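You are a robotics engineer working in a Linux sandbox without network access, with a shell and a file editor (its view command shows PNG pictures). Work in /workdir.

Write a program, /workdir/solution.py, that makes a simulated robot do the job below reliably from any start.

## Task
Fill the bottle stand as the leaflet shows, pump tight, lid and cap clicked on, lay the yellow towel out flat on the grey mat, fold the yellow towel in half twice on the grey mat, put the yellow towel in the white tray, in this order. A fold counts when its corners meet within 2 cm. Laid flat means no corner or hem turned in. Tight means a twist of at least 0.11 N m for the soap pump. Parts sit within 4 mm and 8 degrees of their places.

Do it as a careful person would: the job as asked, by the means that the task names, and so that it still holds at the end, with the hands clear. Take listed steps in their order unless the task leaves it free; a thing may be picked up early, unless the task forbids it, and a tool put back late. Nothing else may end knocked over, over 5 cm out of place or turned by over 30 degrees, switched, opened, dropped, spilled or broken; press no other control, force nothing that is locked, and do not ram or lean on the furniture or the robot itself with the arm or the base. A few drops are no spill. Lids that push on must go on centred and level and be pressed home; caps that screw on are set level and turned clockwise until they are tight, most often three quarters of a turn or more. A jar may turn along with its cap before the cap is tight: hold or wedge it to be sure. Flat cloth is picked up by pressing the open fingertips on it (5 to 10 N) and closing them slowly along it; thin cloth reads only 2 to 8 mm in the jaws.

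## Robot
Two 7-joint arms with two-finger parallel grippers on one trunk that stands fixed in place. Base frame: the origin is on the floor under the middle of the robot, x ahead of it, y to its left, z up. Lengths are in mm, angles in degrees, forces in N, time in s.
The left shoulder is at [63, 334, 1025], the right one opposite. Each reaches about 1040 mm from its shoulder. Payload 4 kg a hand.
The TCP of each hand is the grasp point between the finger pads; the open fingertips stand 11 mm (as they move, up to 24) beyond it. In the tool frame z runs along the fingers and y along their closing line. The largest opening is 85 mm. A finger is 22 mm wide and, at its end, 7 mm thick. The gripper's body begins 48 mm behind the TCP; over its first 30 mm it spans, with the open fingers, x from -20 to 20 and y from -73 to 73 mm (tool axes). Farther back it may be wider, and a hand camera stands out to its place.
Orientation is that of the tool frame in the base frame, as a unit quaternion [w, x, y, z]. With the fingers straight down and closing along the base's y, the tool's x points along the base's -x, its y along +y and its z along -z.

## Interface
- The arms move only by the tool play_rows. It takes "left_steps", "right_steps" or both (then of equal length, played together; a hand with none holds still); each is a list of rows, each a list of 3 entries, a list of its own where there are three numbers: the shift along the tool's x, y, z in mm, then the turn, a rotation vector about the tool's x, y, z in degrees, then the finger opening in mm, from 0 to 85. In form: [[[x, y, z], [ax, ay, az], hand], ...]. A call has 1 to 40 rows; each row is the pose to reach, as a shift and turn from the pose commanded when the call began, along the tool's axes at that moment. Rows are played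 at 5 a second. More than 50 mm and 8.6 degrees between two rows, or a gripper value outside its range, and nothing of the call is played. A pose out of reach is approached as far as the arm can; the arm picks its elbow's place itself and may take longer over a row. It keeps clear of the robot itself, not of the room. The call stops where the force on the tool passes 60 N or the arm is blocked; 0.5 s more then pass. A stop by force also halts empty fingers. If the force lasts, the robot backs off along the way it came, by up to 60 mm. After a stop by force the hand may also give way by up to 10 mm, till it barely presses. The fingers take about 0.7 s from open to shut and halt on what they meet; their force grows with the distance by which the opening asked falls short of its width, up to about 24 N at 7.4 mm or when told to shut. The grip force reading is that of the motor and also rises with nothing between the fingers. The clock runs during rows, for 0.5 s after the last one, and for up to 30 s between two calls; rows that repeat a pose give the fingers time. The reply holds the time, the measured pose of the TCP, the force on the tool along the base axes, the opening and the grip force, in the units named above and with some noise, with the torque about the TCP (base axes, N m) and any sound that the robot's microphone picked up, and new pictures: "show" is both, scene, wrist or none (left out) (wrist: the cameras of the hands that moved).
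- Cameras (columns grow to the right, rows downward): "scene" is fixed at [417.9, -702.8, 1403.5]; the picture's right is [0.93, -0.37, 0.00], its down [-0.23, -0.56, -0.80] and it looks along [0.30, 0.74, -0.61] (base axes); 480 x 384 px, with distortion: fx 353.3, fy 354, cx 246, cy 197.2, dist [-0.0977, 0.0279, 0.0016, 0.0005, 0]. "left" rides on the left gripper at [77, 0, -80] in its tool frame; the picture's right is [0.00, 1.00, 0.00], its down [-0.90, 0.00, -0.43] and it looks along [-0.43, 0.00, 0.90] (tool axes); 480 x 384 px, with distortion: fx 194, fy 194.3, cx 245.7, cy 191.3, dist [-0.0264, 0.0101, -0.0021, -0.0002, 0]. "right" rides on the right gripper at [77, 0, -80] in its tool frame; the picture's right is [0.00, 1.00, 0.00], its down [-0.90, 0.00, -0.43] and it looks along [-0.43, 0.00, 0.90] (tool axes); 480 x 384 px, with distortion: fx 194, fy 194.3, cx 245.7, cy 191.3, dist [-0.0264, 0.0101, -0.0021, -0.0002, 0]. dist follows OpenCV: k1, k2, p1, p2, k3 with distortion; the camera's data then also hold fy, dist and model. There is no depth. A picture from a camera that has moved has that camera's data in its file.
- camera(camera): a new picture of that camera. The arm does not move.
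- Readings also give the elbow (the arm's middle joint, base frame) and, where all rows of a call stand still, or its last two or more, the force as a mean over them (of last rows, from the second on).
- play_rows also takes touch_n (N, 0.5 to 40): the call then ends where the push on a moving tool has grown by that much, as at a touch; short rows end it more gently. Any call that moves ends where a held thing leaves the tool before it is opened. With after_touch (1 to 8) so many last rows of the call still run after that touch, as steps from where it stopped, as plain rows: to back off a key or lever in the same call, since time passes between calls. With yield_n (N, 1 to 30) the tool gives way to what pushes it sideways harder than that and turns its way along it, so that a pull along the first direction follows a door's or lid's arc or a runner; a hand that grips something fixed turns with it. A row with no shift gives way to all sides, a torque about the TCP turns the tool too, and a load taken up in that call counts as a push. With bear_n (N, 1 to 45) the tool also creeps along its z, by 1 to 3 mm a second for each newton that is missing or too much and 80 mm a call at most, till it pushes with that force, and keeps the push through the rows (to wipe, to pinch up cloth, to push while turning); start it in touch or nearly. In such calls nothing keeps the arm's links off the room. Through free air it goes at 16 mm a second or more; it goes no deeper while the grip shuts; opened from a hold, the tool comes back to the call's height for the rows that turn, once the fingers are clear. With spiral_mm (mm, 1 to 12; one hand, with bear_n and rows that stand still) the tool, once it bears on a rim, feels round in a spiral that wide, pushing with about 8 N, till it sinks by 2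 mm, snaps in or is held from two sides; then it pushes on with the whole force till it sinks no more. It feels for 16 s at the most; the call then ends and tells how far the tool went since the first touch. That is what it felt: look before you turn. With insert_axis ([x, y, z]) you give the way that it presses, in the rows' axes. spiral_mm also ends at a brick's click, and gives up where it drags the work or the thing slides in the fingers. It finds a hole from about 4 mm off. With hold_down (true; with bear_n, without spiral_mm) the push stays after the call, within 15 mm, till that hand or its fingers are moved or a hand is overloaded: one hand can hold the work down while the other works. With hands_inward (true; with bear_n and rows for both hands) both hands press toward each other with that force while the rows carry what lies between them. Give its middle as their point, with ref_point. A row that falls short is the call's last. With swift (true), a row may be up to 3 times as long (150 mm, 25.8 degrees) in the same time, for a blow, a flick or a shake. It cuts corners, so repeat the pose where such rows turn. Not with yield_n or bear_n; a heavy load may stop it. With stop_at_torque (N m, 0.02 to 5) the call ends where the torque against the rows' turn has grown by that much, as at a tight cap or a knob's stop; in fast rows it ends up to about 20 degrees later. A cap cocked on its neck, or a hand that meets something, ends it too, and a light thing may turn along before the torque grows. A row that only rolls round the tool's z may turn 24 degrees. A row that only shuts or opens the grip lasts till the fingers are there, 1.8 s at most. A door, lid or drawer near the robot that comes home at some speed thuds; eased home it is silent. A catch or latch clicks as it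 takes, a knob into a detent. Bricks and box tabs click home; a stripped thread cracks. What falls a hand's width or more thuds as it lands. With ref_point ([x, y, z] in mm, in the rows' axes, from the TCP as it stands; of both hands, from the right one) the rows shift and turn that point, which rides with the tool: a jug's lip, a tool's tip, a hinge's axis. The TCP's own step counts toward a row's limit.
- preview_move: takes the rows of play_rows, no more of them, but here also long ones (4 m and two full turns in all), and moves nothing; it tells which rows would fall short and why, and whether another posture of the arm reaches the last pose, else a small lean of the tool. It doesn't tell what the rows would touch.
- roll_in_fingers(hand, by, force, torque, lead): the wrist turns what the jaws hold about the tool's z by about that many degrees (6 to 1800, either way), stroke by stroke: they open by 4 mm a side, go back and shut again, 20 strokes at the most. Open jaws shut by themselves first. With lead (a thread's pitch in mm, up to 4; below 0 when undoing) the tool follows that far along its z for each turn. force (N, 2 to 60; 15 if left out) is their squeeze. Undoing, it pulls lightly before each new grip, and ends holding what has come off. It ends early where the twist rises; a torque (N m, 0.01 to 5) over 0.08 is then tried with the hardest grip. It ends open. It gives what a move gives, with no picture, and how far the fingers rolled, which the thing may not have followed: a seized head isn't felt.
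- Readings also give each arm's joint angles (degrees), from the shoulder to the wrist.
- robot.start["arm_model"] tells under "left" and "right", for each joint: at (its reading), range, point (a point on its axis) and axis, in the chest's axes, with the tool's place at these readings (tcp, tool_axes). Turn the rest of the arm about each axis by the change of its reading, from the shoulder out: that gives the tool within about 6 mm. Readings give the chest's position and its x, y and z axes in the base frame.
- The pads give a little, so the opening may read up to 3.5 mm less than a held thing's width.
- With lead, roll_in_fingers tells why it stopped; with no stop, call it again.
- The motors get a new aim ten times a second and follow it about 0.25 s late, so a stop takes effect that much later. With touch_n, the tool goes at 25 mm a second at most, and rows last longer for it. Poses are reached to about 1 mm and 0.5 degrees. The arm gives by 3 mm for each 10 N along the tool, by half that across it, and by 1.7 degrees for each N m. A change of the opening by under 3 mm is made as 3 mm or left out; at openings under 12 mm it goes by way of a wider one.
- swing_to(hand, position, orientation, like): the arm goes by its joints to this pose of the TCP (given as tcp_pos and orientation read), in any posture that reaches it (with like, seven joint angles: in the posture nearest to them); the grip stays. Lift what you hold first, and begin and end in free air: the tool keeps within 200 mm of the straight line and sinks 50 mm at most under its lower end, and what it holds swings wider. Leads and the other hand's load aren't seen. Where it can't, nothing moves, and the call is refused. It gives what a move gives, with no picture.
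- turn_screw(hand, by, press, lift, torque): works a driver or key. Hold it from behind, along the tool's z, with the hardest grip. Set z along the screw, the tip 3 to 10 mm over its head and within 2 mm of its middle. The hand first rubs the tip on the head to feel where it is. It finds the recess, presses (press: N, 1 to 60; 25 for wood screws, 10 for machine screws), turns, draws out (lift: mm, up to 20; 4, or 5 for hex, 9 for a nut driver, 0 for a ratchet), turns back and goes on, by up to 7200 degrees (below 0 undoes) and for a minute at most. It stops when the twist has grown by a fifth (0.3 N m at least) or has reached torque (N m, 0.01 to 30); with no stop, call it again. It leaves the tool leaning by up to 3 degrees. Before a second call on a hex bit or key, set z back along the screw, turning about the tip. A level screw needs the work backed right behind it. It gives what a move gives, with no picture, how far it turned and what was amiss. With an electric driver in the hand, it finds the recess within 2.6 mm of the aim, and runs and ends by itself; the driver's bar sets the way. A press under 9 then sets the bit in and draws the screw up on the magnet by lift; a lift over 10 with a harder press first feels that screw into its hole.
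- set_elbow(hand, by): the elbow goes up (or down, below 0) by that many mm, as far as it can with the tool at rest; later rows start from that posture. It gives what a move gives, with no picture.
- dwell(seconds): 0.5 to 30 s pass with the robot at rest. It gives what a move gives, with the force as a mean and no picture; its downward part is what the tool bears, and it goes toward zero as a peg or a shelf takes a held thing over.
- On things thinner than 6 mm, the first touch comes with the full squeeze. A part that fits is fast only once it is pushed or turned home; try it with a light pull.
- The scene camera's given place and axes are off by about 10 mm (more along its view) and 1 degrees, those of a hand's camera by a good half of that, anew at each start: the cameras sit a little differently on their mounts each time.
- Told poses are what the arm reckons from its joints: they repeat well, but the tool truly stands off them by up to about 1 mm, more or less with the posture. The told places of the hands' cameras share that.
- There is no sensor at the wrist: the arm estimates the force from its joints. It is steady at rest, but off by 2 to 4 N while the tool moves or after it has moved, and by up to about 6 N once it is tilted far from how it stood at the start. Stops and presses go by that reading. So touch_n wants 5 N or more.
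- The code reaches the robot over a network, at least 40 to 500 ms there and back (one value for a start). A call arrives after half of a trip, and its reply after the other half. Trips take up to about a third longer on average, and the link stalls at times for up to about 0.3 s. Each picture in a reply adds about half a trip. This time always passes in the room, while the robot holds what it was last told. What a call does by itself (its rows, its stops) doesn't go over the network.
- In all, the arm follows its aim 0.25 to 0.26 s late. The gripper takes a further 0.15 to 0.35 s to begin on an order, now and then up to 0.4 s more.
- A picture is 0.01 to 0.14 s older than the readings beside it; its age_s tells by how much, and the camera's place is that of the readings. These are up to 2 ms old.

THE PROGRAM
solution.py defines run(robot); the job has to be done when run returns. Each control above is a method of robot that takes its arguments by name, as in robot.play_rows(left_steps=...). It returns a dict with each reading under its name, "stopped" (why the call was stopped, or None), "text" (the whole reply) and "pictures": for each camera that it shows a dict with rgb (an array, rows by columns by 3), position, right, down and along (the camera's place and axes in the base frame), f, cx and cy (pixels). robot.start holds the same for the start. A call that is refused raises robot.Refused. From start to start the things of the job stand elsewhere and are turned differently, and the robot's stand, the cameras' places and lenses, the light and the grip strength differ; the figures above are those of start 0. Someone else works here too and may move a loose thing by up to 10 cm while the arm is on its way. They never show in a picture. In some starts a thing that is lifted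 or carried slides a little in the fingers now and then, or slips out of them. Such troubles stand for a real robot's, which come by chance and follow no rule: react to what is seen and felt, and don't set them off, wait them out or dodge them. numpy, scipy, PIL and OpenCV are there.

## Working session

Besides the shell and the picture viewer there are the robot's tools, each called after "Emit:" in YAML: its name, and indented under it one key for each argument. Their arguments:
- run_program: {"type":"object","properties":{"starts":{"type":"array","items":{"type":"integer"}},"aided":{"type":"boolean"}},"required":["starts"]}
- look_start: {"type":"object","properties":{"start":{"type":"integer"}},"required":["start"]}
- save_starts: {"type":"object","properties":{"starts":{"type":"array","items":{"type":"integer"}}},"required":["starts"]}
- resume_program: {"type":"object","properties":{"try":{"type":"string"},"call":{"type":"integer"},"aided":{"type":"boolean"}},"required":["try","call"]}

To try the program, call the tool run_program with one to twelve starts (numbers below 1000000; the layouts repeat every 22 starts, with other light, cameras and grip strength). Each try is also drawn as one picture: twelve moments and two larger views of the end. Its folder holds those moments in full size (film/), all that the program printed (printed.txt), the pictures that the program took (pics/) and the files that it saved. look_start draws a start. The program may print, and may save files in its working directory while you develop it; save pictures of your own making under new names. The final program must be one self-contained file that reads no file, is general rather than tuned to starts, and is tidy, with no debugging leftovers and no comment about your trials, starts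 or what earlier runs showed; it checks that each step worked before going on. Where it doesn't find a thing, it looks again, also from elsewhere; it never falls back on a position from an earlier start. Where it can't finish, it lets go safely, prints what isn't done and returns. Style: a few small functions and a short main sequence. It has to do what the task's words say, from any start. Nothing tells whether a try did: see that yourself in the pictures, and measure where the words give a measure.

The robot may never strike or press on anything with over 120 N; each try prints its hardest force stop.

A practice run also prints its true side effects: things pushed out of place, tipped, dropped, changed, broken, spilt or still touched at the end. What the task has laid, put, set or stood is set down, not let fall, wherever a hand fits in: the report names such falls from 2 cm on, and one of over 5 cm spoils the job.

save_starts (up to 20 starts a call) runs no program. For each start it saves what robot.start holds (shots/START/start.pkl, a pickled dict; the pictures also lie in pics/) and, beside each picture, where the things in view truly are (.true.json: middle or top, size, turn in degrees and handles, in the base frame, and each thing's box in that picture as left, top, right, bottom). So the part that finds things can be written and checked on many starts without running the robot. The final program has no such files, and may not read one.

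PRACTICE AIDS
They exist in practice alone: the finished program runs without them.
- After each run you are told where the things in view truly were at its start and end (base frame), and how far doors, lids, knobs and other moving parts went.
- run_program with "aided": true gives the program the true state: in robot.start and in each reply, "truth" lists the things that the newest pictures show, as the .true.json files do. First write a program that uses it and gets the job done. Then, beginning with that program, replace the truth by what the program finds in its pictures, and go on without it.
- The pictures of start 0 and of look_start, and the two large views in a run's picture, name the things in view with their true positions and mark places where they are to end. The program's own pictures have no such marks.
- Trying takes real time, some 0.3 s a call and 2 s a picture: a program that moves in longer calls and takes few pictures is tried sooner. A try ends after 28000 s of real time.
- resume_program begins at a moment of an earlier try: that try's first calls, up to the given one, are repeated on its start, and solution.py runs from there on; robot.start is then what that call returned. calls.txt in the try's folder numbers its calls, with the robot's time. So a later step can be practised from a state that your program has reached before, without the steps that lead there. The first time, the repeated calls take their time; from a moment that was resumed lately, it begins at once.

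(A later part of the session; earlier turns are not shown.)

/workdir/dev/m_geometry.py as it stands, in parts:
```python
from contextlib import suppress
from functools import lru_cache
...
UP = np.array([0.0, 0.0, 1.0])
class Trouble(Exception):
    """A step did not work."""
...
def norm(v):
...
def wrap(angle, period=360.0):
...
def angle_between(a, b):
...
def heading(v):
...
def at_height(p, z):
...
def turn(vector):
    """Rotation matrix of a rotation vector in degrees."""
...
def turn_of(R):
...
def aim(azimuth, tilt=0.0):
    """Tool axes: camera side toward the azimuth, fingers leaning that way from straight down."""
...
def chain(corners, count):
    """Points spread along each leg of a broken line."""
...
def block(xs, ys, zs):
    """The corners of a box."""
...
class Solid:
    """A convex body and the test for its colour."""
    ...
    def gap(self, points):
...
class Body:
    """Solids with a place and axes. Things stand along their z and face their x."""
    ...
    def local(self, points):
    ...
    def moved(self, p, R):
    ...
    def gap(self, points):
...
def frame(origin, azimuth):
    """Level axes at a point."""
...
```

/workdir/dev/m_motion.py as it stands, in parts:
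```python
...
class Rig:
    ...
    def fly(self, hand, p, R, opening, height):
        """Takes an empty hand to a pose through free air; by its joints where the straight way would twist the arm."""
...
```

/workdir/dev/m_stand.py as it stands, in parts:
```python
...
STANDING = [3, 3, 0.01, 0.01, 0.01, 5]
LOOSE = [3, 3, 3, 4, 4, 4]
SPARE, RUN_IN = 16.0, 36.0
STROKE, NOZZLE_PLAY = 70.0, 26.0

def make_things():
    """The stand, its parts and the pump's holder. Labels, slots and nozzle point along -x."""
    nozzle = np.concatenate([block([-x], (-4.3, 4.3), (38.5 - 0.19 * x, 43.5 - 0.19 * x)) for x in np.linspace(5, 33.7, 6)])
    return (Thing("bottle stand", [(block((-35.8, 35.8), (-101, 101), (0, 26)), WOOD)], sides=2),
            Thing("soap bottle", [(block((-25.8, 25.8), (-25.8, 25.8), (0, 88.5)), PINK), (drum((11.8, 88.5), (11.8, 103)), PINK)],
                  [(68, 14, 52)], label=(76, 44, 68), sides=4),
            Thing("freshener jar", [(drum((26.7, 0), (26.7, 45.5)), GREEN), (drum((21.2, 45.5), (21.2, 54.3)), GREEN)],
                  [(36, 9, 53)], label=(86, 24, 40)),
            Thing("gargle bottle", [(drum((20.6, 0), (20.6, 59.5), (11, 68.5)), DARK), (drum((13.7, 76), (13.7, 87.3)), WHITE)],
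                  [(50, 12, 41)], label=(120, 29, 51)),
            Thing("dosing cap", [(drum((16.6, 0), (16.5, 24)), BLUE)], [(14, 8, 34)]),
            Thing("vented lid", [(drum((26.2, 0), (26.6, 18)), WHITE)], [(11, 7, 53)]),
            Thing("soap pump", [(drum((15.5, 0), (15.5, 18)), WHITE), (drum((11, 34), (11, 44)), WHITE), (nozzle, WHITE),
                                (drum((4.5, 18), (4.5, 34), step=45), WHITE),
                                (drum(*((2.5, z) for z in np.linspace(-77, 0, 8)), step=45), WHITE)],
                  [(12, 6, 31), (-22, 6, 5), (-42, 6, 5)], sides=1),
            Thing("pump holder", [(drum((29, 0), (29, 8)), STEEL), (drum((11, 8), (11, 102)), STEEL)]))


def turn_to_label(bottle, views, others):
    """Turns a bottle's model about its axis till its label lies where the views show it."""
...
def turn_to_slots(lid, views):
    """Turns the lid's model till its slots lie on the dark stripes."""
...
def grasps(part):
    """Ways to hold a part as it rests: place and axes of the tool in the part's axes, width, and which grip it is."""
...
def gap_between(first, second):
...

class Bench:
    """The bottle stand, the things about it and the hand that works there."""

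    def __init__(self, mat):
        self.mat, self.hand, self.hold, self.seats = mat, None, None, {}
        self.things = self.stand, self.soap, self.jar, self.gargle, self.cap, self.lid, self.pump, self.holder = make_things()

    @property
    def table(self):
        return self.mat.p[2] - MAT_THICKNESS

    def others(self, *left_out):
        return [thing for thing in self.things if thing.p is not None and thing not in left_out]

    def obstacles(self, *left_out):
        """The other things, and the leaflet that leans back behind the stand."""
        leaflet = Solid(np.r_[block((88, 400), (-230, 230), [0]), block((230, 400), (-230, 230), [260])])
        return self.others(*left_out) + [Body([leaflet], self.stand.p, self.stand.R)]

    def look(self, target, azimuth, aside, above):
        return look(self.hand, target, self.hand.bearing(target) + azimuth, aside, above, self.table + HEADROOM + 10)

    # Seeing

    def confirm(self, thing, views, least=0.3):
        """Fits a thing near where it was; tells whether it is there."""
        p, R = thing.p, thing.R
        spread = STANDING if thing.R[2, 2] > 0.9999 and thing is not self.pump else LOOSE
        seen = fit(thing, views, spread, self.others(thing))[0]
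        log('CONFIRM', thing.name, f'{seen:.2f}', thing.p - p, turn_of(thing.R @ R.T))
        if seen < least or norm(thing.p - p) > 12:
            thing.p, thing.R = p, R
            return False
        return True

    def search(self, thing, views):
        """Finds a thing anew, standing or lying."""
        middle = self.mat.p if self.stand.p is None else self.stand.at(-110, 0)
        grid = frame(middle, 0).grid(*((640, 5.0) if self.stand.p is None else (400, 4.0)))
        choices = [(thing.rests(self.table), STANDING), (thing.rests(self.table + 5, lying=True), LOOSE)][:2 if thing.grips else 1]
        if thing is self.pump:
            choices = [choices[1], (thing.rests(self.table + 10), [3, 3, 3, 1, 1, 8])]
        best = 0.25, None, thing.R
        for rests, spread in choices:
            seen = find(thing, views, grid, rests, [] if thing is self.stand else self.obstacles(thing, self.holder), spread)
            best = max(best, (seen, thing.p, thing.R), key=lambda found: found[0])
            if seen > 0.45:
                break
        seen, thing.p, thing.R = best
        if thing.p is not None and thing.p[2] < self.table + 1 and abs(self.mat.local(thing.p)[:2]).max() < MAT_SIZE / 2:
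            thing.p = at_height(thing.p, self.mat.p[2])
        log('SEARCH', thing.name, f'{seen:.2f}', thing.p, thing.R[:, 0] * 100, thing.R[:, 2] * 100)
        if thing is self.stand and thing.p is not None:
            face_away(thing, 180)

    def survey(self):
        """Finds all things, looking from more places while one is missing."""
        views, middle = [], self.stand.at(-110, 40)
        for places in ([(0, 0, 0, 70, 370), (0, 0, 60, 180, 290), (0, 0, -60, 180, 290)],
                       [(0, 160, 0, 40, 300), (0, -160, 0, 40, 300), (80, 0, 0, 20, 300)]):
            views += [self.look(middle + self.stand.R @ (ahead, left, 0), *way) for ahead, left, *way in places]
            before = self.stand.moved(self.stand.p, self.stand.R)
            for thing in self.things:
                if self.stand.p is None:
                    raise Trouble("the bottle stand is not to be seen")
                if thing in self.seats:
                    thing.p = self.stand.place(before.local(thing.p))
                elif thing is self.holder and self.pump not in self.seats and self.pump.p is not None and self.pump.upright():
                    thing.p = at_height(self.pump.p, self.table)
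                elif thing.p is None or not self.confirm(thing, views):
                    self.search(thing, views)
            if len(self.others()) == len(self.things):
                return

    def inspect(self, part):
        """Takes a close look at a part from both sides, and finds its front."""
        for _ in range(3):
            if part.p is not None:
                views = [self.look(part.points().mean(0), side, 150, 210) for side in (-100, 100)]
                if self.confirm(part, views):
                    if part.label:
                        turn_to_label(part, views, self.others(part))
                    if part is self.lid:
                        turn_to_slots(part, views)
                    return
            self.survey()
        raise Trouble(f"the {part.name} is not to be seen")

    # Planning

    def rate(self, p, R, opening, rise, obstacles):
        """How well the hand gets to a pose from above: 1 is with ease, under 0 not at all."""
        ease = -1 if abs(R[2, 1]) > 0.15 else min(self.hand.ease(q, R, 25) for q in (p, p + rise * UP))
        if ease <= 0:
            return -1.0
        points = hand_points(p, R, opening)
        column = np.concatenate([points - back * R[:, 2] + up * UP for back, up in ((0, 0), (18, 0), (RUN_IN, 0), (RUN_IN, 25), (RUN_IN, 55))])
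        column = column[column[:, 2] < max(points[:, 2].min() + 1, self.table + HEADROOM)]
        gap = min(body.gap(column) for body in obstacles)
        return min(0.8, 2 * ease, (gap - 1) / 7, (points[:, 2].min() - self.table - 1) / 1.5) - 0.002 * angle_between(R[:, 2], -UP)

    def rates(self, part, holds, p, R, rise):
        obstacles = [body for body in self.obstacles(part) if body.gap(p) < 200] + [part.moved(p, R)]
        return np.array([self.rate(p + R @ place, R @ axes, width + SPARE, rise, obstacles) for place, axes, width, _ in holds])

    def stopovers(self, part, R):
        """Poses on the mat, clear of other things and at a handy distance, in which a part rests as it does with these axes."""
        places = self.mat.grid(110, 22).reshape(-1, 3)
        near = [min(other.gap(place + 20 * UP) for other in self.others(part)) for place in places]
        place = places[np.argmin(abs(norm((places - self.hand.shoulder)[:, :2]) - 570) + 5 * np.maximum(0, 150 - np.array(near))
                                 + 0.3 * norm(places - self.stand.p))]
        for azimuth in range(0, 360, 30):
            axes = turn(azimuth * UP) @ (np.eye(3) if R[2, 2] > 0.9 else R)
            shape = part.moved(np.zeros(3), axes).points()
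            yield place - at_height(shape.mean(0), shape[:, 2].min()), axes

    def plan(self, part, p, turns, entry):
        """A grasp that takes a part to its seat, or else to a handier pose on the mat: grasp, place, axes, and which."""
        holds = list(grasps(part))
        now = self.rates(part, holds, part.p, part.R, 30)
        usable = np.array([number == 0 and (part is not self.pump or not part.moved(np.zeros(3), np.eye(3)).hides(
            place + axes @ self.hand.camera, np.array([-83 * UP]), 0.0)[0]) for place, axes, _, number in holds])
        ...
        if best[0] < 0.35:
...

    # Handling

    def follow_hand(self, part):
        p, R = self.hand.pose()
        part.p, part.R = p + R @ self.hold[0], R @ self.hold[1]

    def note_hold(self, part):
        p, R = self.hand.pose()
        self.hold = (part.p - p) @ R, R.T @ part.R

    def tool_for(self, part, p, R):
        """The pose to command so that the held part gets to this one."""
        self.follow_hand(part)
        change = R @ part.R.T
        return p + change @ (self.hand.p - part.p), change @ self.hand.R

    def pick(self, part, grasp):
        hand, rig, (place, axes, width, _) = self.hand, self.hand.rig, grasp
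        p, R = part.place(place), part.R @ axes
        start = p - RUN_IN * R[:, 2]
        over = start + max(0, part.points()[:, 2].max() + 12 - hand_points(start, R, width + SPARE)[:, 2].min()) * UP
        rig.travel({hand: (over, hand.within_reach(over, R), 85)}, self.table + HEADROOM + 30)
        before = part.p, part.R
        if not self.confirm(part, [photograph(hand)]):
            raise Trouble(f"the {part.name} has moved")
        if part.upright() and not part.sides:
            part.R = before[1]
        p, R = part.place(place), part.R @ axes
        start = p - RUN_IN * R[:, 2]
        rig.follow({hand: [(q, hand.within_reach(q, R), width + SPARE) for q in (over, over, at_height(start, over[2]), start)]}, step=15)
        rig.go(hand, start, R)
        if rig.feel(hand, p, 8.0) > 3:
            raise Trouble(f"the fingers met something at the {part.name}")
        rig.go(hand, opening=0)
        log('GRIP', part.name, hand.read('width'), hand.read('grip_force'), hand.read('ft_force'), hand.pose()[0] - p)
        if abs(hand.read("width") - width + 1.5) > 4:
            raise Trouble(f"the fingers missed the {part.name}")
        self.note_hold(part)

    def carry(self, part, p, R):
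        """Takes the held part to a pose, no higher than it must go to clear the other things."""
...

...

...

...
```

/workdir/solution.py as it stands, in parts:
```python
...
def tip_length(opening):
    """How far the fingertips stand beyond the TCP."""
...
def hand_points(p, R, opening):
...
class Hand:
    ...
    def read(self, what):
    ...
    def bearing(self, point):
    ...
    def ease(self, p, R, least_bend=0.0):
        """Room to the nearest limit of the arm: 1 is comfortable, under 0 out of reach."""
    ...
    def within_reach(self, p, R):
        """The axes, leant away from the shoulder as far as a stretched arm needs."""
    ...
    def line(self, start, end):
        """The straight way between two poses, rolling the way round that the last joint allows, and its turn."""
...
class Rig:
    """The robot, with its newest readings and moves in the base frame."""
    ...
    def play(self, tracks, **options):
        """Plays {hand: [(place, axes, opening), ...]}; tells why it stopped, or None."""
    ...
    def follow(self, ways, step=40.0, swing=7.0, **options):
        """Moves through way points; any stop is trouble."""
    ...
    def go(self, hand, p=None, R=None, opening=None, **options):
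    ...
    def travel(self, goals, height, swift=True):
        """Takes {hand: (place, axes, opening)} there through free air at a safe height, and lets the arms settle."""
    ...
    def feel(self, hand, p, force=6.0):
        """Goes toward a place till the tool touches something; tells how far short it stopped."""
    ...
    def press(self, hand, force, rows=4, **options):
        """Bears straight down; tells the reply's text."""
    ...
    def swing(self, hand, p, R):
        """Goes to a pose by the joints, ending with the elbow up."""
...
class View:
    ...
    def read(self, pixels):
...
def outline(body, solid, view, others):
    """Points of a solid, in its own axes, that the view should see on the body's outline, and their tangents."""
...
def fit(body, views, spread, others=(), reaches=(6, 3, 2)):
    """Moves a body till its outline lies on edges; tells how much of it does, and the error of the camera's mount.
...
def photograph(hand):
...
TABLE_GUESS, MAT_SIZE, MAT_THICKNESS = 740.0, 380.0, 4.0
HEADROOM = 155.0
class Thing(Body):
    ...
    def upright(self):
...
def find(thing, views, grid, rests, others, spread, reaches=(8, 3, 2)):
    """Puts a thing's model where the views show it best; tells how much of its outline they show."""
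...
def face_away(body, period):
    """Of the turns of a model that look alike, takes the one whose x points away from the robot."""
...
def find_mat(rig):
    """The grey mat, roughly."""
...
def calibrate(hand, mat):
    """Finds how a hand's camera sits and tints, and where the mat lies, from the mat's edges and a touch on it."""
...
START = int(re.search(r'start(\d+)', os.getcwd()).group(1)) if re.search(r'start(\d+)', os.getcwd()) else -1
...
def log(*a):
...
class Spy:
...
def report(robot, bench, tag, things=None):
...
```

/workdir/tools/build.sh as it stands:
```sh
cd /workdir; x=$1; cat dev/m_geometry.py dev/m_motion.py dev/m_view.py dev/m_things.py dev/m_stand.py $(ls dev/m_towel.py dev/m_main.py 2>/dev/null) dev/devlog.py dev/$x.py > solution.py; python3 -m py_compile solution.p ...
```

```bash
cd /workdir; python3 - <<'E'
S='dev/m_stand.py'
s=open(S).read()
head=s[:s.index('class Bench:')]
body='''class Bench:
    """The bottle stand, the things about it and the hand that works there."""

    def __init__(self, hand, mat):
        self.hand, self.rig, self.mat, self.hold, self.done = hand, hand.rig, mat, None, set()
        self.things = self.stand, self.soap, self.jar, self.gargle, self.cap, self.lid, self.pump, self.holder = make_things()
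        self.table = mat.p[2] - MAT_THICKNESS
        self.seats = {self.jar: Seat(self.stand, (0, -3, 6), 20, [0]), self.gargle: Seat(self.stand, (0, -69, 6), 20, [0]),
                      self.soap: Seat(self.stand, (0, 65, 6), 20, [0]), self.pump: Seat(self.soap, (0, 0, 94.5), 86, range(0, 360, 15)),
                      self.lid: Seat(self.jar, (0, 0, 46), 9, [0, 180]), self.cap: Seat(self.gargle, (0, 0, 70), 18, range(0, 360, 15))}

    def seat_of(self, part):
        seat = self.seats[part]
        return seat.base.place(np.array(seat.offset, float))

    def others(self, *left_out):
        return [thing for thing in self.things if thing.p is not None and thing not in left_out]

    def obstacles(self, *left_out):
        """The other things, and the leaflet that leans back behind the stand."""
        leaflet = Solid(np.r_[block((88, 400), (-230, 230), [0]), block((230, 400), (-230, 230), [260])])
        return self.others(*left_out) + [Body([leaflet], self.stand.p, self.stand.R)]

    def look(self, target, azimuth, aside, above):
        return look(self.hand, target, self.hand.bearing(target) + azimuth, aside, above, self.table + HEADROOM + 10)

    # Seeing

    def confirm(self, thing, views):
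        """Fits a thing near where it was; tells whether it is there."""
        p, R = thing.p, thing.R
        seen = fit(thing, views, STANDING if thing.R[2, 2] > 0.9999 and thing is not self.pump else LOOSE, self.others(thing))[0]
        log('CONFIRM', thing.name, f'{seen:.2f}', thing.p - p, turn_of(thing.R @ R.T))
        if seen < 0.3 or norm(thing.p - p) > 12:
            thing.p, thing.R = p, R
            return False
        return True

    def check_unmoved(self, thing, view):
        """Makes sure that a view does not gainsay where a thing is thought to be."""
        twin, others = thing.moved(thing.p, thing.R), self.others(thing)
        if sum(len(outline(twin, solid, view, others)[0]) for solid in twin.solids) > 30:
            seen = fit(twin, [view], STANDING, others)[0]
            log('UNMOVED', thing.name, f'{seen:.2f}', twin.p - thing.p)
            if seen < 0.25 or norm(twin.p - thing.p) > 4.5:
                raise Trouble(f"the {thing.name} has moved")

    def search(self, thing, views):
        """Finds a thing anew, standing or lying."""
        middle = self.mat.p if self.stand.p is None else self.stand.at(-110, 0)
        grid = frame(middle, 0).grid(*((640, 5.0) if self.stand.p is None else (400, 4.0)))
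        choices = [(thing.rests(self.table), STANDING), (thing.rests(self.table + 5, lying=True), LOOSE)][:2 if thing.grips else 1]
        if thing is self.pump:
            choices = [choices[1], (thing.rests(self.table + 10), [3, 3, 3, 1, 1, 8])]
        best = 0.25, None, thing.R
        for rests, spread in choices:
            seen = find(thing, views, grid, rests, [] if thing is self.stand else self.obstacles(thing, self.holder), spread)
            best = max(best, (seen, thing.p, thing.R), key=lambda found: found[0])
            if seen > 0.45:
                break
        seen, thing.p, thing.R = best
        if thing.p is not None and thing.p[2] < self.table + 1 and abs(self.mat.local(thing.p)[:2]).max() < MAT_SIZE / 2:
            thing.p = at_height(thing.p, self.mat.p[2])
        log('SEARCH', thing.name, f'{seen:.2f}', thing.p, thing.R[:, 0] * 100, thing.R[:, 2] * 100)
        if thing is self.stand and thing.p is not None:
            face_away(thing, 180)

    def survey(self):
        """Finds all things, looking from more places while one is missing."""
        views, middle = [], self.stand.at(-110, 40)
        for places in ([(0, 0, 0, 70, 370), (0, 0, 60, 180, 290), (0, 0, -60, 180, 290)],
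                       [(0, 160, 0, 40, 300), (0, -160, 0, 40, 300), (80, 0, 0, 20, 300)]):
            views += [self.look(middle + self.stand.R @ (ahead, left, 0), *way) for ahead, left, *way in places]
            before = self.stand.moved(self.stand.p, self.stand.R)
            for thing in self.things:
                if self.stand.p is None:
                    raise Trouble("the bottle stand is not to be seen")
                if thing in self.done:
                    thing.p, thing.R = self.stand.place(before.local(thing.p)), self.stand.R @ before.R.T @ thing.R
                elif thing is self.holder and self.pump.p is not None and self.pump.upright() and self.pump.p[2] < self.table + 95:
                    thing.p = at_height(self.pump.p, self.table)
                elif thing.p is None or not self.confirm(thing, views):
                    self.search(thing, views)
            if len(self.others()) == len(self.things):
                return

    def inspect(self, part):
        """Takes a close look at a part from three sides, and finds its front."""
        for _ in range(3):
            if part.p is not None:
                views = [self.look(part.points().mean(0), side, 150, 200) for side in (-100, 0, 100)]
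                if self.confirm(part, views):
                    if part.label:
                        turn_to_label(part, views, self.others(part))
                    if part is self.lid:
                        turn_to_slots(part, views)
                    report(self.rig.robot, self, 'inspect', [part])
                    return
            self.survey()
        raise Trouble(f"the {part.name} is not to be seen")

    def sits(self, part):
        """Whether a part is on its seat, level and the right way round."""
        facing = heading(part.R[:, 0]) - heading(self.stand.R[:, 0])
        return (norm(part.p - self.seat_of(part)) < 7 and angle_between(part.R[:, 2], UP) < 8
                and (part in (self.pump, self.cap) or min(abs(wrap(facing - a)) for a in self.seats[part].turns) < 4.5))

'''
plan=s[s.index('    # Planning'):s.index('    # Handling')]
plan=plan.replace('''    def plan(self, part, p, turns, entry):''','''    def plan(self, part):''').replace('''        holds = list(grasps(part))
''','''        holds, p, entry = list(grasps(part)), self.seat_of(part), self.seats[part].entry
        turns = [self.stand.R @ turn(a * UP) for a in self.seats[part].turns]
''')
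rest='''    # Handling

    def follow_hand(self, part):
        p, R = self.hand.pose()
        part.p, part.R = p + R @ self.hold[0], R @ self.hold[1]

    def tool_for(self, part, p, R):
        """The pose to command so that the held part gets to this one."""
        self.follow_hand(part)
        change = R @ part.R.T
        return p + change @ (self.hand.p - part.p), change @ self.hand.R

    def pick(self, part, grasp):
        hand, rig, (place, axes, width, _) = self.hand, self.rig, grasp
        p, R = part.place(place), part.R @ axes
        start = p - RUN_IN * R[:, 2]
        over = start + max(0, part.points()[:, 2].max() + 12 - hand_points(start, R, width + SPARE)[:, 2].min()) * UP
        rig.fly(hand, over, hand.within_reach(over, R), 85, self.table + HEADROOM + 30)
        self.check_unmoved(part, photograph(hand))
        rig.follow({hand: [(q, hand.within_reach(q, R), width + SPARE) for q in (over, over, start, start)]}, step=15)
        rig.go(hand, start, R)
        if rig.feel(hand, p, 8.0) > 3:
            raise Trouble(f"the fingers met something at the {part.name}")
        rig.go(hand, opening=0)
        log('GRIP', part.name, hand.read('width'), hand.read('grip_force'), hand.read('ft_force'), hand.pose()[0] - p)
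        if abs(hand.read("width") - width + 0.5) > 3:
            raise Trouble(f"the fingers missed the {part.name}")
        p, R = hand.pose()
        middle = (part.at(0, 0, place[2]) - p) @ R
        self.hold = (part.p - p) @ R - (0, middle[1], 0), R.T @ part.R

    def carry(self, part, p, R):
        """Takes the held part to a pose, no higher than it must go to clear the other things."""
        hand, obstacles = self.hand, self.obstacles(part)
        goal = self.tool_for(part, p, R)
        for height in max(hand.p[2] + 20, goal[0][2]) + np.arange(0, 200, 12):
            at = hand.line((at_height(hand.p, height), hand.R), (at_height(goal[0], height), goal[1]))[0]
            for place, axes in map(at, np.linspace(0, 1, 20)):
                axes = hand.within_reach(place, axes)
                load, points = part.moved(place + axes @ self.hold[0], axes @ self.hold[1]), hand_points(place, axes, hand.read("width"))
                if (min(load.points()[:, 2].min(), points[:, 2].min()) < self.table + 14
                        or any(min(body.gap(points), gap_between(body, load)) < 9 for body in obstacles)):
                    break
            else:
                break
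        self.rig.travel({hand: (*goal, None)}, height, swift=False)
        self.follow_hand(part)

    def let_go(self):
        hand, self.hold = self.hand, None
        self.rig.go(hand, opening=min(85, hand.read("width") + SPARE))
        clear = hand.p - RUN_IN * hand.R[:, 2]
        way = chain([hand.p, clear, at_height(clear, max(clear[2] + 20, self.table + HEADROOM + 30))], 4)
        self.rig.follow({hand: [(p, hand.within_reach(p, hand.R), None) for p in way]})

    def set_down(self, part, p, R):
        """Puts the held part on a free place."""
        self.carry(part, p + 18 * UP, R)
        self.rig.feel(self.hand, self.hand.p - 24 * UP)
        part.p, part.R = p, R
        self.let_go()

    def insert(self, part, base, p, R, entry):
        """Lowers the held part into or onto its base."""
        hand, rig = self.hand, self.rig
        self.carry(part, p + (entry + 14) * UP, R)
        for _ in range(2):
            view = photograph(hand)
            report(rig.robot, self, 'held', [part, base])
            self.check_unmoved(base, view)
            rig.go(hand, *self.tool_for(part, p + (entry + 10) * UP, R))
            rig.go(hand, *self.tool_for(part, p + (entry + 9) * UP, R))
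            rig.feel(hand, hand.p - (entry + 18) * UP)
            self.follow_hand(part)
            log('INSERT', part.name, part.p - p, turn_of(part.R @ R.T), hand.read('ft_force'))
            for _ in range(2):
                if part.p[2] > p[2] + 4:
                    rig.press(hand, 10, spiral_mm=5)
                    self.follow_hand(part)
                    log('SPIRAL', part.name, part.p - p, hand.read('ft_force'))
            if part.p[2] < p[2] + max(4, min(entry / 2, 10)):
                part.p, part.R = p, R
                return self.let_go()
            rig.go(hand, at_height(hand.p, hand.p[2] + p[2] + entry + 14 - part.p[2]), step=10)
            self.follow_hand(part)
        raise Trouble(f"the {part.name} does not go home")

    def park(self, part, rested):
        """Frees the hand after a mishap; a part that it still holds is put down as it rested before."""
        if self.hold:
            self.rig.play({self.hand: [(self.hand.p, self.hand.R, 0)] * 5})
        if not self.hold or self.hand.read("width") < 2:
            self.let_go()
        elif part is self.pump and rested[2, 2] > 0.9:
            self.insert(part, self.holder, self.holder.at(0, 0, 88), rested, 92)
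        else:
            hold = [(-self.hold[0] @ self.hold[1], self.hold[1].T, self.hand.read("width"), 0)]
            self.set_down(part, *max(self.stopovers(part, rested), key=lambda pose: self.rates(part, hold, *pose, 30)[0]))

    def bring(self, part):
        """Takes a part to its seat, by way of the mat if need be, till it is seen to sit there."""
        for _ in range(9):
            self.inspect(part)
            if self.sits(part):
                return self.done.add(part)
            before = part.p, part.R
            grasp, p, R, direct = self.plan(part)
            try:
                self.pick(part, grasp)
                if direct:
                    self.insert(part, self.seats[part].base, p, R, self.seats[part].entry)
                else:
                    self.set_down(part, p, R)
            except Trouble as trouble:
                print(f"Trying again: {trouble}.")
                log('TROUBLE', trouble)
                part.p, part.R = before
                with suppress(Trouble):
                    self.park(part, before[1])
                self.survey()
        raise Trouble(f"the {part.name} does not get to its place")

    def stroke(self, torque, force):
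        """Turns the pump's collar clockwise by one stroke, with the fingers clear of the nozzle; tells whether it got tight."""
        hand, rig, pump = self.hand, self.rig, self.pump
        bearing, (height, depth, width) = hand.bearing(pump.p), pump.grips[0]

        def pose(azimuth, tilt):
            R = aim(bearing + azimuth, tilt)
            return self.soap.at(0, 0, 92 + height) - (tip_length(width) - depth - 1) * R[:, 2], R

        tilt = max(range(0, 36, 6), key=lambda t: min(0.3, *(hand.ease(*pose(a, t)) for a in (-STROKE, 0, STROKE))))
        first = min(STROKE, STROKE + 2 * NOZZLE_PLAY - (STROKE + NOZZLE_PLAY + bearing - heading(pump.R[:, 0])) % 180)
        p, R = pose(first, tilt)
        if norm(hand.p - p) > 45:
            rig.fly(hand, p + 50 * UP, hand.within_reach(p + 50 * UP, R), 85, self.table + HEADROOM + 30)
            rig.follow({hand: [(q, hand.within_reach(q, R), None) for q in np.linspace(p + 40 * UP, p, 4)]})
        else:
            rig.follow({hand: [(*pose(a, tilt), 85) for a in np.linspace(wrap(heading(hand.R[:, 0]) - bearing), first, 8)]})
        rig.go(hand, p, R)
        photograph(hand); report(rig.robot, self, 'stroke', [pump, self.soap, self.stand])
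        rig.go(hand, opening=0)
        rig.press(hand, force)
        log('STROKE', tilt, first, 'nozzle', wrap(heading(pump.R[:, 0])), hand.read('width'), hand.read('ft_force'), hand.read('torque').tolist(), hand.pose()[0] - p)
        start, sunk = hand.R, (hand.p - p) * UP
        stop = rig.play({hand: [(q + sunk, axes, 0) for q, axes in (pose(a, tilt) for a in np.arange(first - 1, -STROKE, -3.0))]}, bear_n=force,
                        insert_axis=(-UP @ hand.R).tolist(), stop_at_torque=torque)
        turned = turn_of(hand.R @ start.T)[2]
        pump.R = turn(turned * UP) @ pump.R
        log('TURNED', turned, stop, hand.read('ft_force'), hand.read('torque').tolist(), hand.pose()[0] - p)
        rig.go(hand, opening=85)
        return stop
'''
head=head.replace('''def make_things():''','''Seat = namedtuple("Seat", "base offset entry turns")


def make_things():''').replace('26.0\n\n\nSeat','26.0\nSeat')
open(S,'w').write(head+body+plan+rest)
g=open('dev/m_geometry.py').read().replace('from contextlib','from collections import namedtuple\nfrom contextlib'); open('dev/m_geometry.py','w').write(g)
E
cat > dev/x8.py <<'E'

def run(robot):
    robot = Spy(robot); rig = robot.rig = Rig(robot)
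    try: job(robot, rig)
    except Exception: log(traceback.format_exc())

def job(robot, rig):
    for h in rig.hands: rig.swing(h, *h.rest)
    mat = find_mat(rig)
    hand = min(rig.hands, key=lambda h: norm(h.shoulder - mat.at(0, 320)))
    views = calibrate(hand, mat); log('MAT', mat.p, heading(mat.R[:, 0]), hand.mount.round(2).tolist(), hand.gain.round(2).tolist())
    B = Bench(hand, mat)
    B.search(B.stand, views)
    B.survey()
    for part in (B.jar, B.gargle, B.soap, B.pump): B.bring(part)
    try:
        stops = 0
        for k in range(12):
            stops += bool(B.stroke([0.14, 0.14, 0.2, 0.3][stops], [6, 14][START % 2]))
            if stops == 4: break
    except Trouble as e: log('TROUBLE', e)
    B.let_go(); B.inspect(B.pump)
    for part in (B.lid, B.cap):
        base = B.seats[part].base
        B.bring(part)
        R = hand.within_reach(part.p + 60 * UP, aim(hand.bearing(part.p)))
        top = part.at(0, 0, part.local(part.points())[:, 2].max()) - tip_length(0) * R[:, 2]
        rig.fly(hand, top + 15 * UP, R, 0, 925); rig.feel(hand, top - 12 * UP); z0 = hand.pose()[0][2] - tip_length(0) * -R[2, 2] - base.p[2]
        log('TOP', z0, hand.read('ft_force'))
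        for f in (12, 20, 30, 40):
            rig.press(hand, f, 6); log('TOP', f, hand.pose()[0][2] - tip_length(0) * -R[2, 2] - base.p[2], hand.read('ft_force'))
        B.let_go(); B.inspect(part)
E
sh tools/build.sh x8; python3 -c "import ast;ast.parse(open('solution.py').read())"; python3 -m pyflakes solution.py 2>&1 | head
```

```text
1152 solution.py
python3.13: No module named pyflakes
```

Emit:
run_program:
  starts: [13,4,18,2,0,5]
  aided: true

```text
start 13: the program ran to its end; ended at 762 s after 345 calls; force stops 0; side effects: none; picture: runs/016_start13/film.png
truly, at the start (base frame, mm): soap bottle middle [733.0, 566.0, 791.0], turned 163.0 degrees; freshener jar middle [637.0, 527.0, 767.0], turned -73.0 degrees; gargle bottle middle [529.0, 321.0, 784.0], turned -83.0 degrees; soap pump middle [633.0, 380.0, 752.0], turned 160.0 degrees; vented lid middle [535.0, 403.0, 749.0], turned -63.0 degrees; dosing cap middle [544.0, 491.0, 752.0], turned -68.0 degrees; yellow towel middle [917.0, -174.0, 758.0], its own corners [[895.0, -190.0, 743.0], [928.0, -275.0, 745.0], [980.0, -52.0, 745.0], [783.0, -84.0, 747.0]], 37% lying open; grey mat top [715.0, 90.0, 744.0], turned -90.0 degrees; white tray top [634.0, -249.0, 744.0], turned -87.0 degrees; white tray middle [634.0, -249.0, 752.0], turned -87.0 degrees; pump holder middle [672.0, 355.0, 791.0], turned -96.0 degrees
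truly, at the end (base frame, mm): soap bottle middle [774.0, 544.0, 797.0], turned -102.0 degrees; freshener jar middle [761.0, 478.0, 773.0], turned -93.0 degrees; gargle bottle middle [747.0, 413.0, 790.0], turned -101.0 degrees; soap pump middle [778.0, 552.0, 821.0], turned 152.0 degrees; vented lid middle [761.0, 478.0, 801.0], turned -104.0 degrees; dosing cap middle [747.0, 413.0, 825.0], turned -82.0 degrees; yellow towel middle [917.0, -174.0, 758.0], its own corners [[895.0, -190.0, 743.0], [928.0, -275.0, 745.0], [980.0, -52.0, 745.0], [783.0, -84.0, 747.0]], 37% lying open; grey mat top [715.0, 90.0, 744.0], turned -90.0 degrees; white tray top [634.0, -249.0, 744.0], turned -87.0 degrees; pump holder middle [672.0, 355.0, 791.0], turned -96.0 degrees; bottle stand middle [761.0, 481.0, 753.0], turned -102.0 degrees; leaflet middle [1017.0, 440.0, 873.0], turned -79.0 degrees; white tray middle [634.0, -249.0, 752.0], turned -87.0 degrees
Trying again: the bottle stand has moved.

start 4: the program ran to its end; ended at 176 s after 60 calls; force stops 0; side effects: none; picture: runs/016_start4/film.png
truly, at the start (base frame, mm): soap bottle middle [671.0, 495.0, 791.0], turned -91.0 degrees; freshener jar middle [604.0, 317.0, 767.0], turned -155.0 degrees; gargle bottle middle [563.0, 510.0, 784.0], turned -87.0 degrees; soap pump middle [624.0, 412.0, 811.0], turned -113.0 degrees; vented lid middle [624.0, 610.0, 749.0], turned 159.0 degrees; dosing cap middle [547.0, 620.0, 752.0], turned -35.0 degrees; yellow towel middle [877.0, -195.0, 760.0], its own corners [[849.0, -217.0, 743.0], [896.0, -289.0, 743.0], [902.0, -82.0, 748.0], [736.0, -127.0, 771.0]], 35% lying open; grey mat top [715.0, 90.0, 744.0], turned -90.0 degrees;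 white tray top [641.0, -256.0, 744.0], turned -90.0 degrees; pump holder middle [632.0, 409.0, 791.0], turned -113.0 degrees; white tray middle [641.0, -256.0, 752.0], turned -90.0 degrees; bottle stand middle [760.0, 413.0, 753.0], turned -90.0 degrees
truly, at the end (base frame, mm): soap bottle middle [671.0, 495.0, 791.0], turned -91.0 degrees; freshener jar middle [743.0, 396.0, 773.0], turned -87.0 degrees; gargle bottle middle [563.0, 510.0, 784.0], turned -87.0 degrees; soap pump middle [624.0, 412.0, 811.0], turned -113.0 degrees; vented lid middle [624.0, 610.0, 749.0], turned 159.0 degrees; dosing cap middle [547.0, 620.0, 752.0], turned -35.0 degrees; yellow towel middle [877.0, -195.0, 760.0], its own corners [[849.0, -217.0, 743.0], [896.0, -289.0, 743.0], [902.0, -82.0, 748.0], [736.0, -127.0, 771.0]], 35% lying open; grey mat top [715.0, 90.0, 744.0], turned -90.0 degrees; white tray top [641.0, -256.0, 744.0], turned -90.0 degrees; bottle stand middle [743.0, 400.0, 753.0], turned -91.0 degrees; pump holder middle [632.0, 409.0, 791.0], turned -113.0 degrees; leaflet middle [1052.0, 373.0, 873.0], turned -92.0 degrees; white tray middle [641.0, -256.0, 752.0], turned -90.0 degrees

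start 18: the program ran to its end; ended at 116 s after 49 calls; force stops 0; side effects: none; picture: runs/016_start18/film.png
truly, at the start (base frame, mm): soap bottle middle [870.0, -208.0, 791.0], turned 21.0 degrees; freshener jar middle [721.0, -88.0, 767.0], turned 125.0 degrees; gargle bottle middle [628.0, -300.0, 784.0], turned -141.0 degrees; soap pump middle [662.0, -124.0, 752.0], turned -132.0 degrees; vented lid middle [548.0, -178.0, 749.0], turned -21.0 degrees; dosing cap middle [583.0, -250.0, 752.0], turned -177.0 degrees; yellow towel middle [468.0, -842.0, 758.0], its own corners [[424.0, -835.0, 743.0], [402.0, -918.0, 743.0], [593.0, -803.0, 743.0], [414.0, -684.0, 749.0]], 41% lying open; grey mat top [499.0, -513.0, 744.0], turned -135.0 degrees; white tray top [182.0, -719.0, 744.0], turned -138.0 degrees; pump holder middle [679.0, -192.0, 791.0], turned -140.0 degrees; white tray middle [182.0, -719.0, 752.0], turned -138.0 degrees
truly, at the end (base frame, mm): soap bottle middle [870.0, -208.0, 791.0], turned 21.0 degrees; freshener jar middle [757.0, -325.0, 783.0], turned -151.0 degrees; gargle bottle middle [628.0, -300.0, 784.0], turned -141.0 degrees; soap pump middle [662.0, -124.0, 752.0], turned -132.0 degrees; vented lid middle [548.0, -178.0, 749.0], turned -21.0 degrees; dosing cap middle [583.0, -250.0, 752.0], turned -177.0 degrees; yellow towel middle [468.0, -842.0, 758.0], its own corners [[424.0, -835.0, 743.0], [402.0, -918.0, 743.0], [593.0, -803.0, 743.0], [414.0, -684.0, 749.0]], 41% lying open; grey mat top [499.0, -513.0, 744.0], turned -135.0 degrees; white tray top [182.0, -719.0, 744.0], turned -138.0 degrees; bottle stand middle [759.0, -316.0, 753.0], turned -135.0 degrees; leaflet middle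 [950.0, -537.0, 873.0], turned -135.0 degrees; pump holder middle [679.0, -192.0, 791.0], turned -140.0 degrees
Trying again: a move stopped: stopped in row 23 (right hand): the held thing left the tool; the commanded pose is now the measured one.

start 2: the program ran to its end; ended at 182 s after 76 calls; force stops 0; side effects: none; picture: runs/016_start2/film.png
truly, at the start (base frame, mm): soap bottle middle [693.0, 617.0, 791.0], turned 82.0 degrees; freshener jar middle [666.0, 503.0, 767.0], turned 101.0 degrees; gargle bottle middle [634.0, 327.0, 784.0], turned 13.0 degrees; soap pump middle [638.0, 427.0, 759.0], turned -29.0 degrees; vented lid middle [546.0, 441.0, 749.0], turned -177.0 degrees; dosing cap middle [566.0, 360.0, 752.0], turned 143.0 degrees; yellow towel middle [877.0, -195.0, 760.0], its own corners [[849.0, -217.0, 743.0], [896.0, -289.0, 743.0], [902.0, -82.0, 748.0], [740.0, -127.0, 774.0]], 35% lying open; grey mat top [715.0, 90.0, 744.0], turned -90.0 degrees; white tray top [645.0, -245.0, 744.0], turned -90.0 degrees; white tray middle [645.0, -245.0, 752.0], turned -90.0 degrees; pump holder middle [670.0, 428.0, 791.0], turned -78.0 degrees; bottle stand middle [760.0, 413.0, 753.0], turned -90.0 degrees
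truly, at the end (base frame, mm): soap bottle middle [693.0, 617.0, 791.0], turned 82.0 degrees; freshener jar middle [746.0, 407.0, 773.0], turned -98.0 degrees; gargle bottle middle [634.0, 327.0, 784.0], turned 13.0 degrees; soap pump middle [638.0, 427.0, 759.0], turned -29.0 degrees; vented lid middle [546.0, 441.0, 749.0], turned -177.0 degrees; dosing cap middle [566.0, 360.0, 752.0], turned 143.0 degrees; yellow towel middle [877.0, -195.0, 760.0], its own corners [[849.0, -217.0, 743.0], [896.0, -289.0, 743.0], [902.0, -82.0, 748.0], [740.0, -127.0, 774.0]], 35% lying open; grey mat top [715.0, 90.0, 744.0], turned -90.0 degrees; white tray top [645.0, -245.0, 744.0], turned -90.0 degrees; bottle stand middle [747.0, 409.0, 753.0], turned -95.0 degrees; pump holder middle [670.0, 428.0, 791.0], turned -78.0 degrees; leaflet middle [1010.0, 446.0, 873.0], turned -86.0 degrees; white tray middle [645.0, -245.0, 752.0], turned -90.0 degrees
Trying again: the freshener jar has moved.

start 0: the program ran to its end; ended at 1161 s after 472 calls; force stops 0; side effects: none; picture: runs/016_start0/film.png
truly, at the start (base frame, mm): soap bottle middle [667.0, 529.0, 791.0], turned -99.0 degrees; freshener jar middle [548.0, 472.0, 767.0], turned 105.0 degrees; gargle bottle middle [617.0, 323.0, 784.0], turned 79.0 degrees; soap pump middle [675.0, 447.0, 763.0], turned -154.0 degrees; vented lid middle [633.0, 634.0, 749.0], turned 169.0 degrees; dosing cap middle [539.0, 321.0, 752.0], turned -68.0 degrees; yellow towel middle [925.0, -164.0, 758.0], its own corners [[898.0, -189.0, 743.0], [948.0, -261.0, 743.0], [961.0, -50.0, 743.0], [773.0, -96.0, 748.0]], 39% lying open; grey mat top [715.0, 90.0, 744.0], turned -90.0 degrees; white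 tray top [632.0, -280.0, 744.0], turned -87.0 degrees; pump holder middle [655.0, 410.0, 791.0], turned -90.0 degrees; white tray middle [632.0, -280.0, 752.0], turned -87.0 degrees; bottle stand middle [760.0, 413.0, 753.0], turned -90.0 degrees
truly, at the end (base frame, mm): soap bottle middle [766.0, 516.0, 797.0], turned -98.0 degrees; freshener jar middle [757.0, 450.0, 773.0], turned -97.0 degrees; gargle bottle middle [748.0, 384.0, 790.0], turned -97.0 degrees; soap pump middle [775.0, 518.0, 818.0], turned 101.0 degrees; vented lid middle [758.0, 450.0, 802.0], turned 81.0 degrees; dosing cap middle [748.0, 384.0, 825.0], turned -75.0 degrees; yellow towel middle [925.0, -164.0, 758.0], its own corners [[898.0, -189.0, 743.0], [948.0, -261.0, 743.0], [961.0, -50.0, 743.0], [773.0, -96.0, 748.0]], 39% lying open; grey mat top [715.0, 90.0, 744.0], turned -90.0 degrees; white tray top [632.0, -280.0, 744.0], turned -87.0 degrees; pump holder middle [655.0, 410.0, 791.0], turned -90.0 degrees; bottle stand middle [757.0, 452.0, 753.0], turned -98.0 degrees; leaflet middle [991.0, 427.0, 873.0], turned -77.0 degrees; white tray middle [632.0, -280.0, 752.0], turned -87.0 degrees
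Trying again: the gargle bottle does not go home.
Trying again: the soap bottle does not go home.

start 5: the program ran to its end; ended at 524 s after 234 calls; force stops 0; side effects: none; picture: runs/016_start5/film.png
truly, at the start (base frame, mm): soap bottle middle [637.0, 380.0, 791.0], turned 61.0 degrees; freshener jar middle [591.0, 291.0, 767.0], turned -81.0 degrees; gargle bottle middle [621.0, 130.0, 784.0], turned -76.0 degrees; soap pump middle [508.0, 372.0, 752.0], turned 103.0 degrees; vented lid middle [541.0, 189.0, 749.0], turned -83.0 degrees; dosing cap middle [539.0, 113.0, 752.0], turned -142.0 degrees; yellow towel middle [944.0, -442.0, 759.0], its own corners [[912.0, -443.0, 743.0], [939.0, -536.0, 743.0], [1068.0, -354.0, 744.0], [847.0, -320.0, 744.0]], 39% lying open; grey mat top [715.0, -110.0, 744.0], turned -90.0 degrees; white tray top [626.0, -435.0, 744.0], turned -91.0 degrees; pump holder middle [655.0, 210.0, 791.0], turned -90.0 degrees; white tray middle [626.0, -435.0, 752.0], turned -91.0 degrees; bottle stand middle [760.0, 213.0, 753.0], turned -90.0 degrees
truly, at the end (base frame, mm): soap bottle middle [637.0, 380.0, 791.0], turned 61.0 degrees; freshener jar middle [757.0, 202.0, 773.0], turned -89.0 degrees; gargle bottle middle [606.0, -46.0, 788.0], turned -96.0 degrees; soap pump middle [508.0, 372.0, 752.0], turned 103.0 degrees; vented lid middle [541.0, 189.0, 749.0], turned -83.0 degrees; dosing cap middle [539.0, 113.0, 752.0], turned -142.0 degrees; yellow towel middle [944.0, -442.0, 759.0], its own corners [[912.0, -443.0, 743.0], [939.0, -536.0, 743.0], [1068.0, -354.0, 744.0], [847.0, -320.0, 744.0]], 39% lying open; grey mat top [715.0, -110.0, 744.0], turned -90.0 degrees; white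 tray top [626.0, -435.0, 744.0], turned -91.0 degrees; pump holder middle [655.0, 210.0, 791.0], turned -90.0 degrees; bottle stand middle [756.0, 206.0, 753.0], turned -92.0 degrees; white tray middle [626.0, -435.0, 752.0], turned -91.0 degrees
Trying again: the bottle stand has moved.
Trying again: the fingers met something at the gargle bottle.
Trying again: the fingers met something at the gargle bottle.
Trying again: the fingers met something at the gargle bottle.
Trying again: the fingers met something at the gargle bottle.
Trying again: the fingers met something at the gargle bottle.
Trying again: the fingers met something at the gargle bottle.
Trying again: the fingers met something at the gargle bottle.
```

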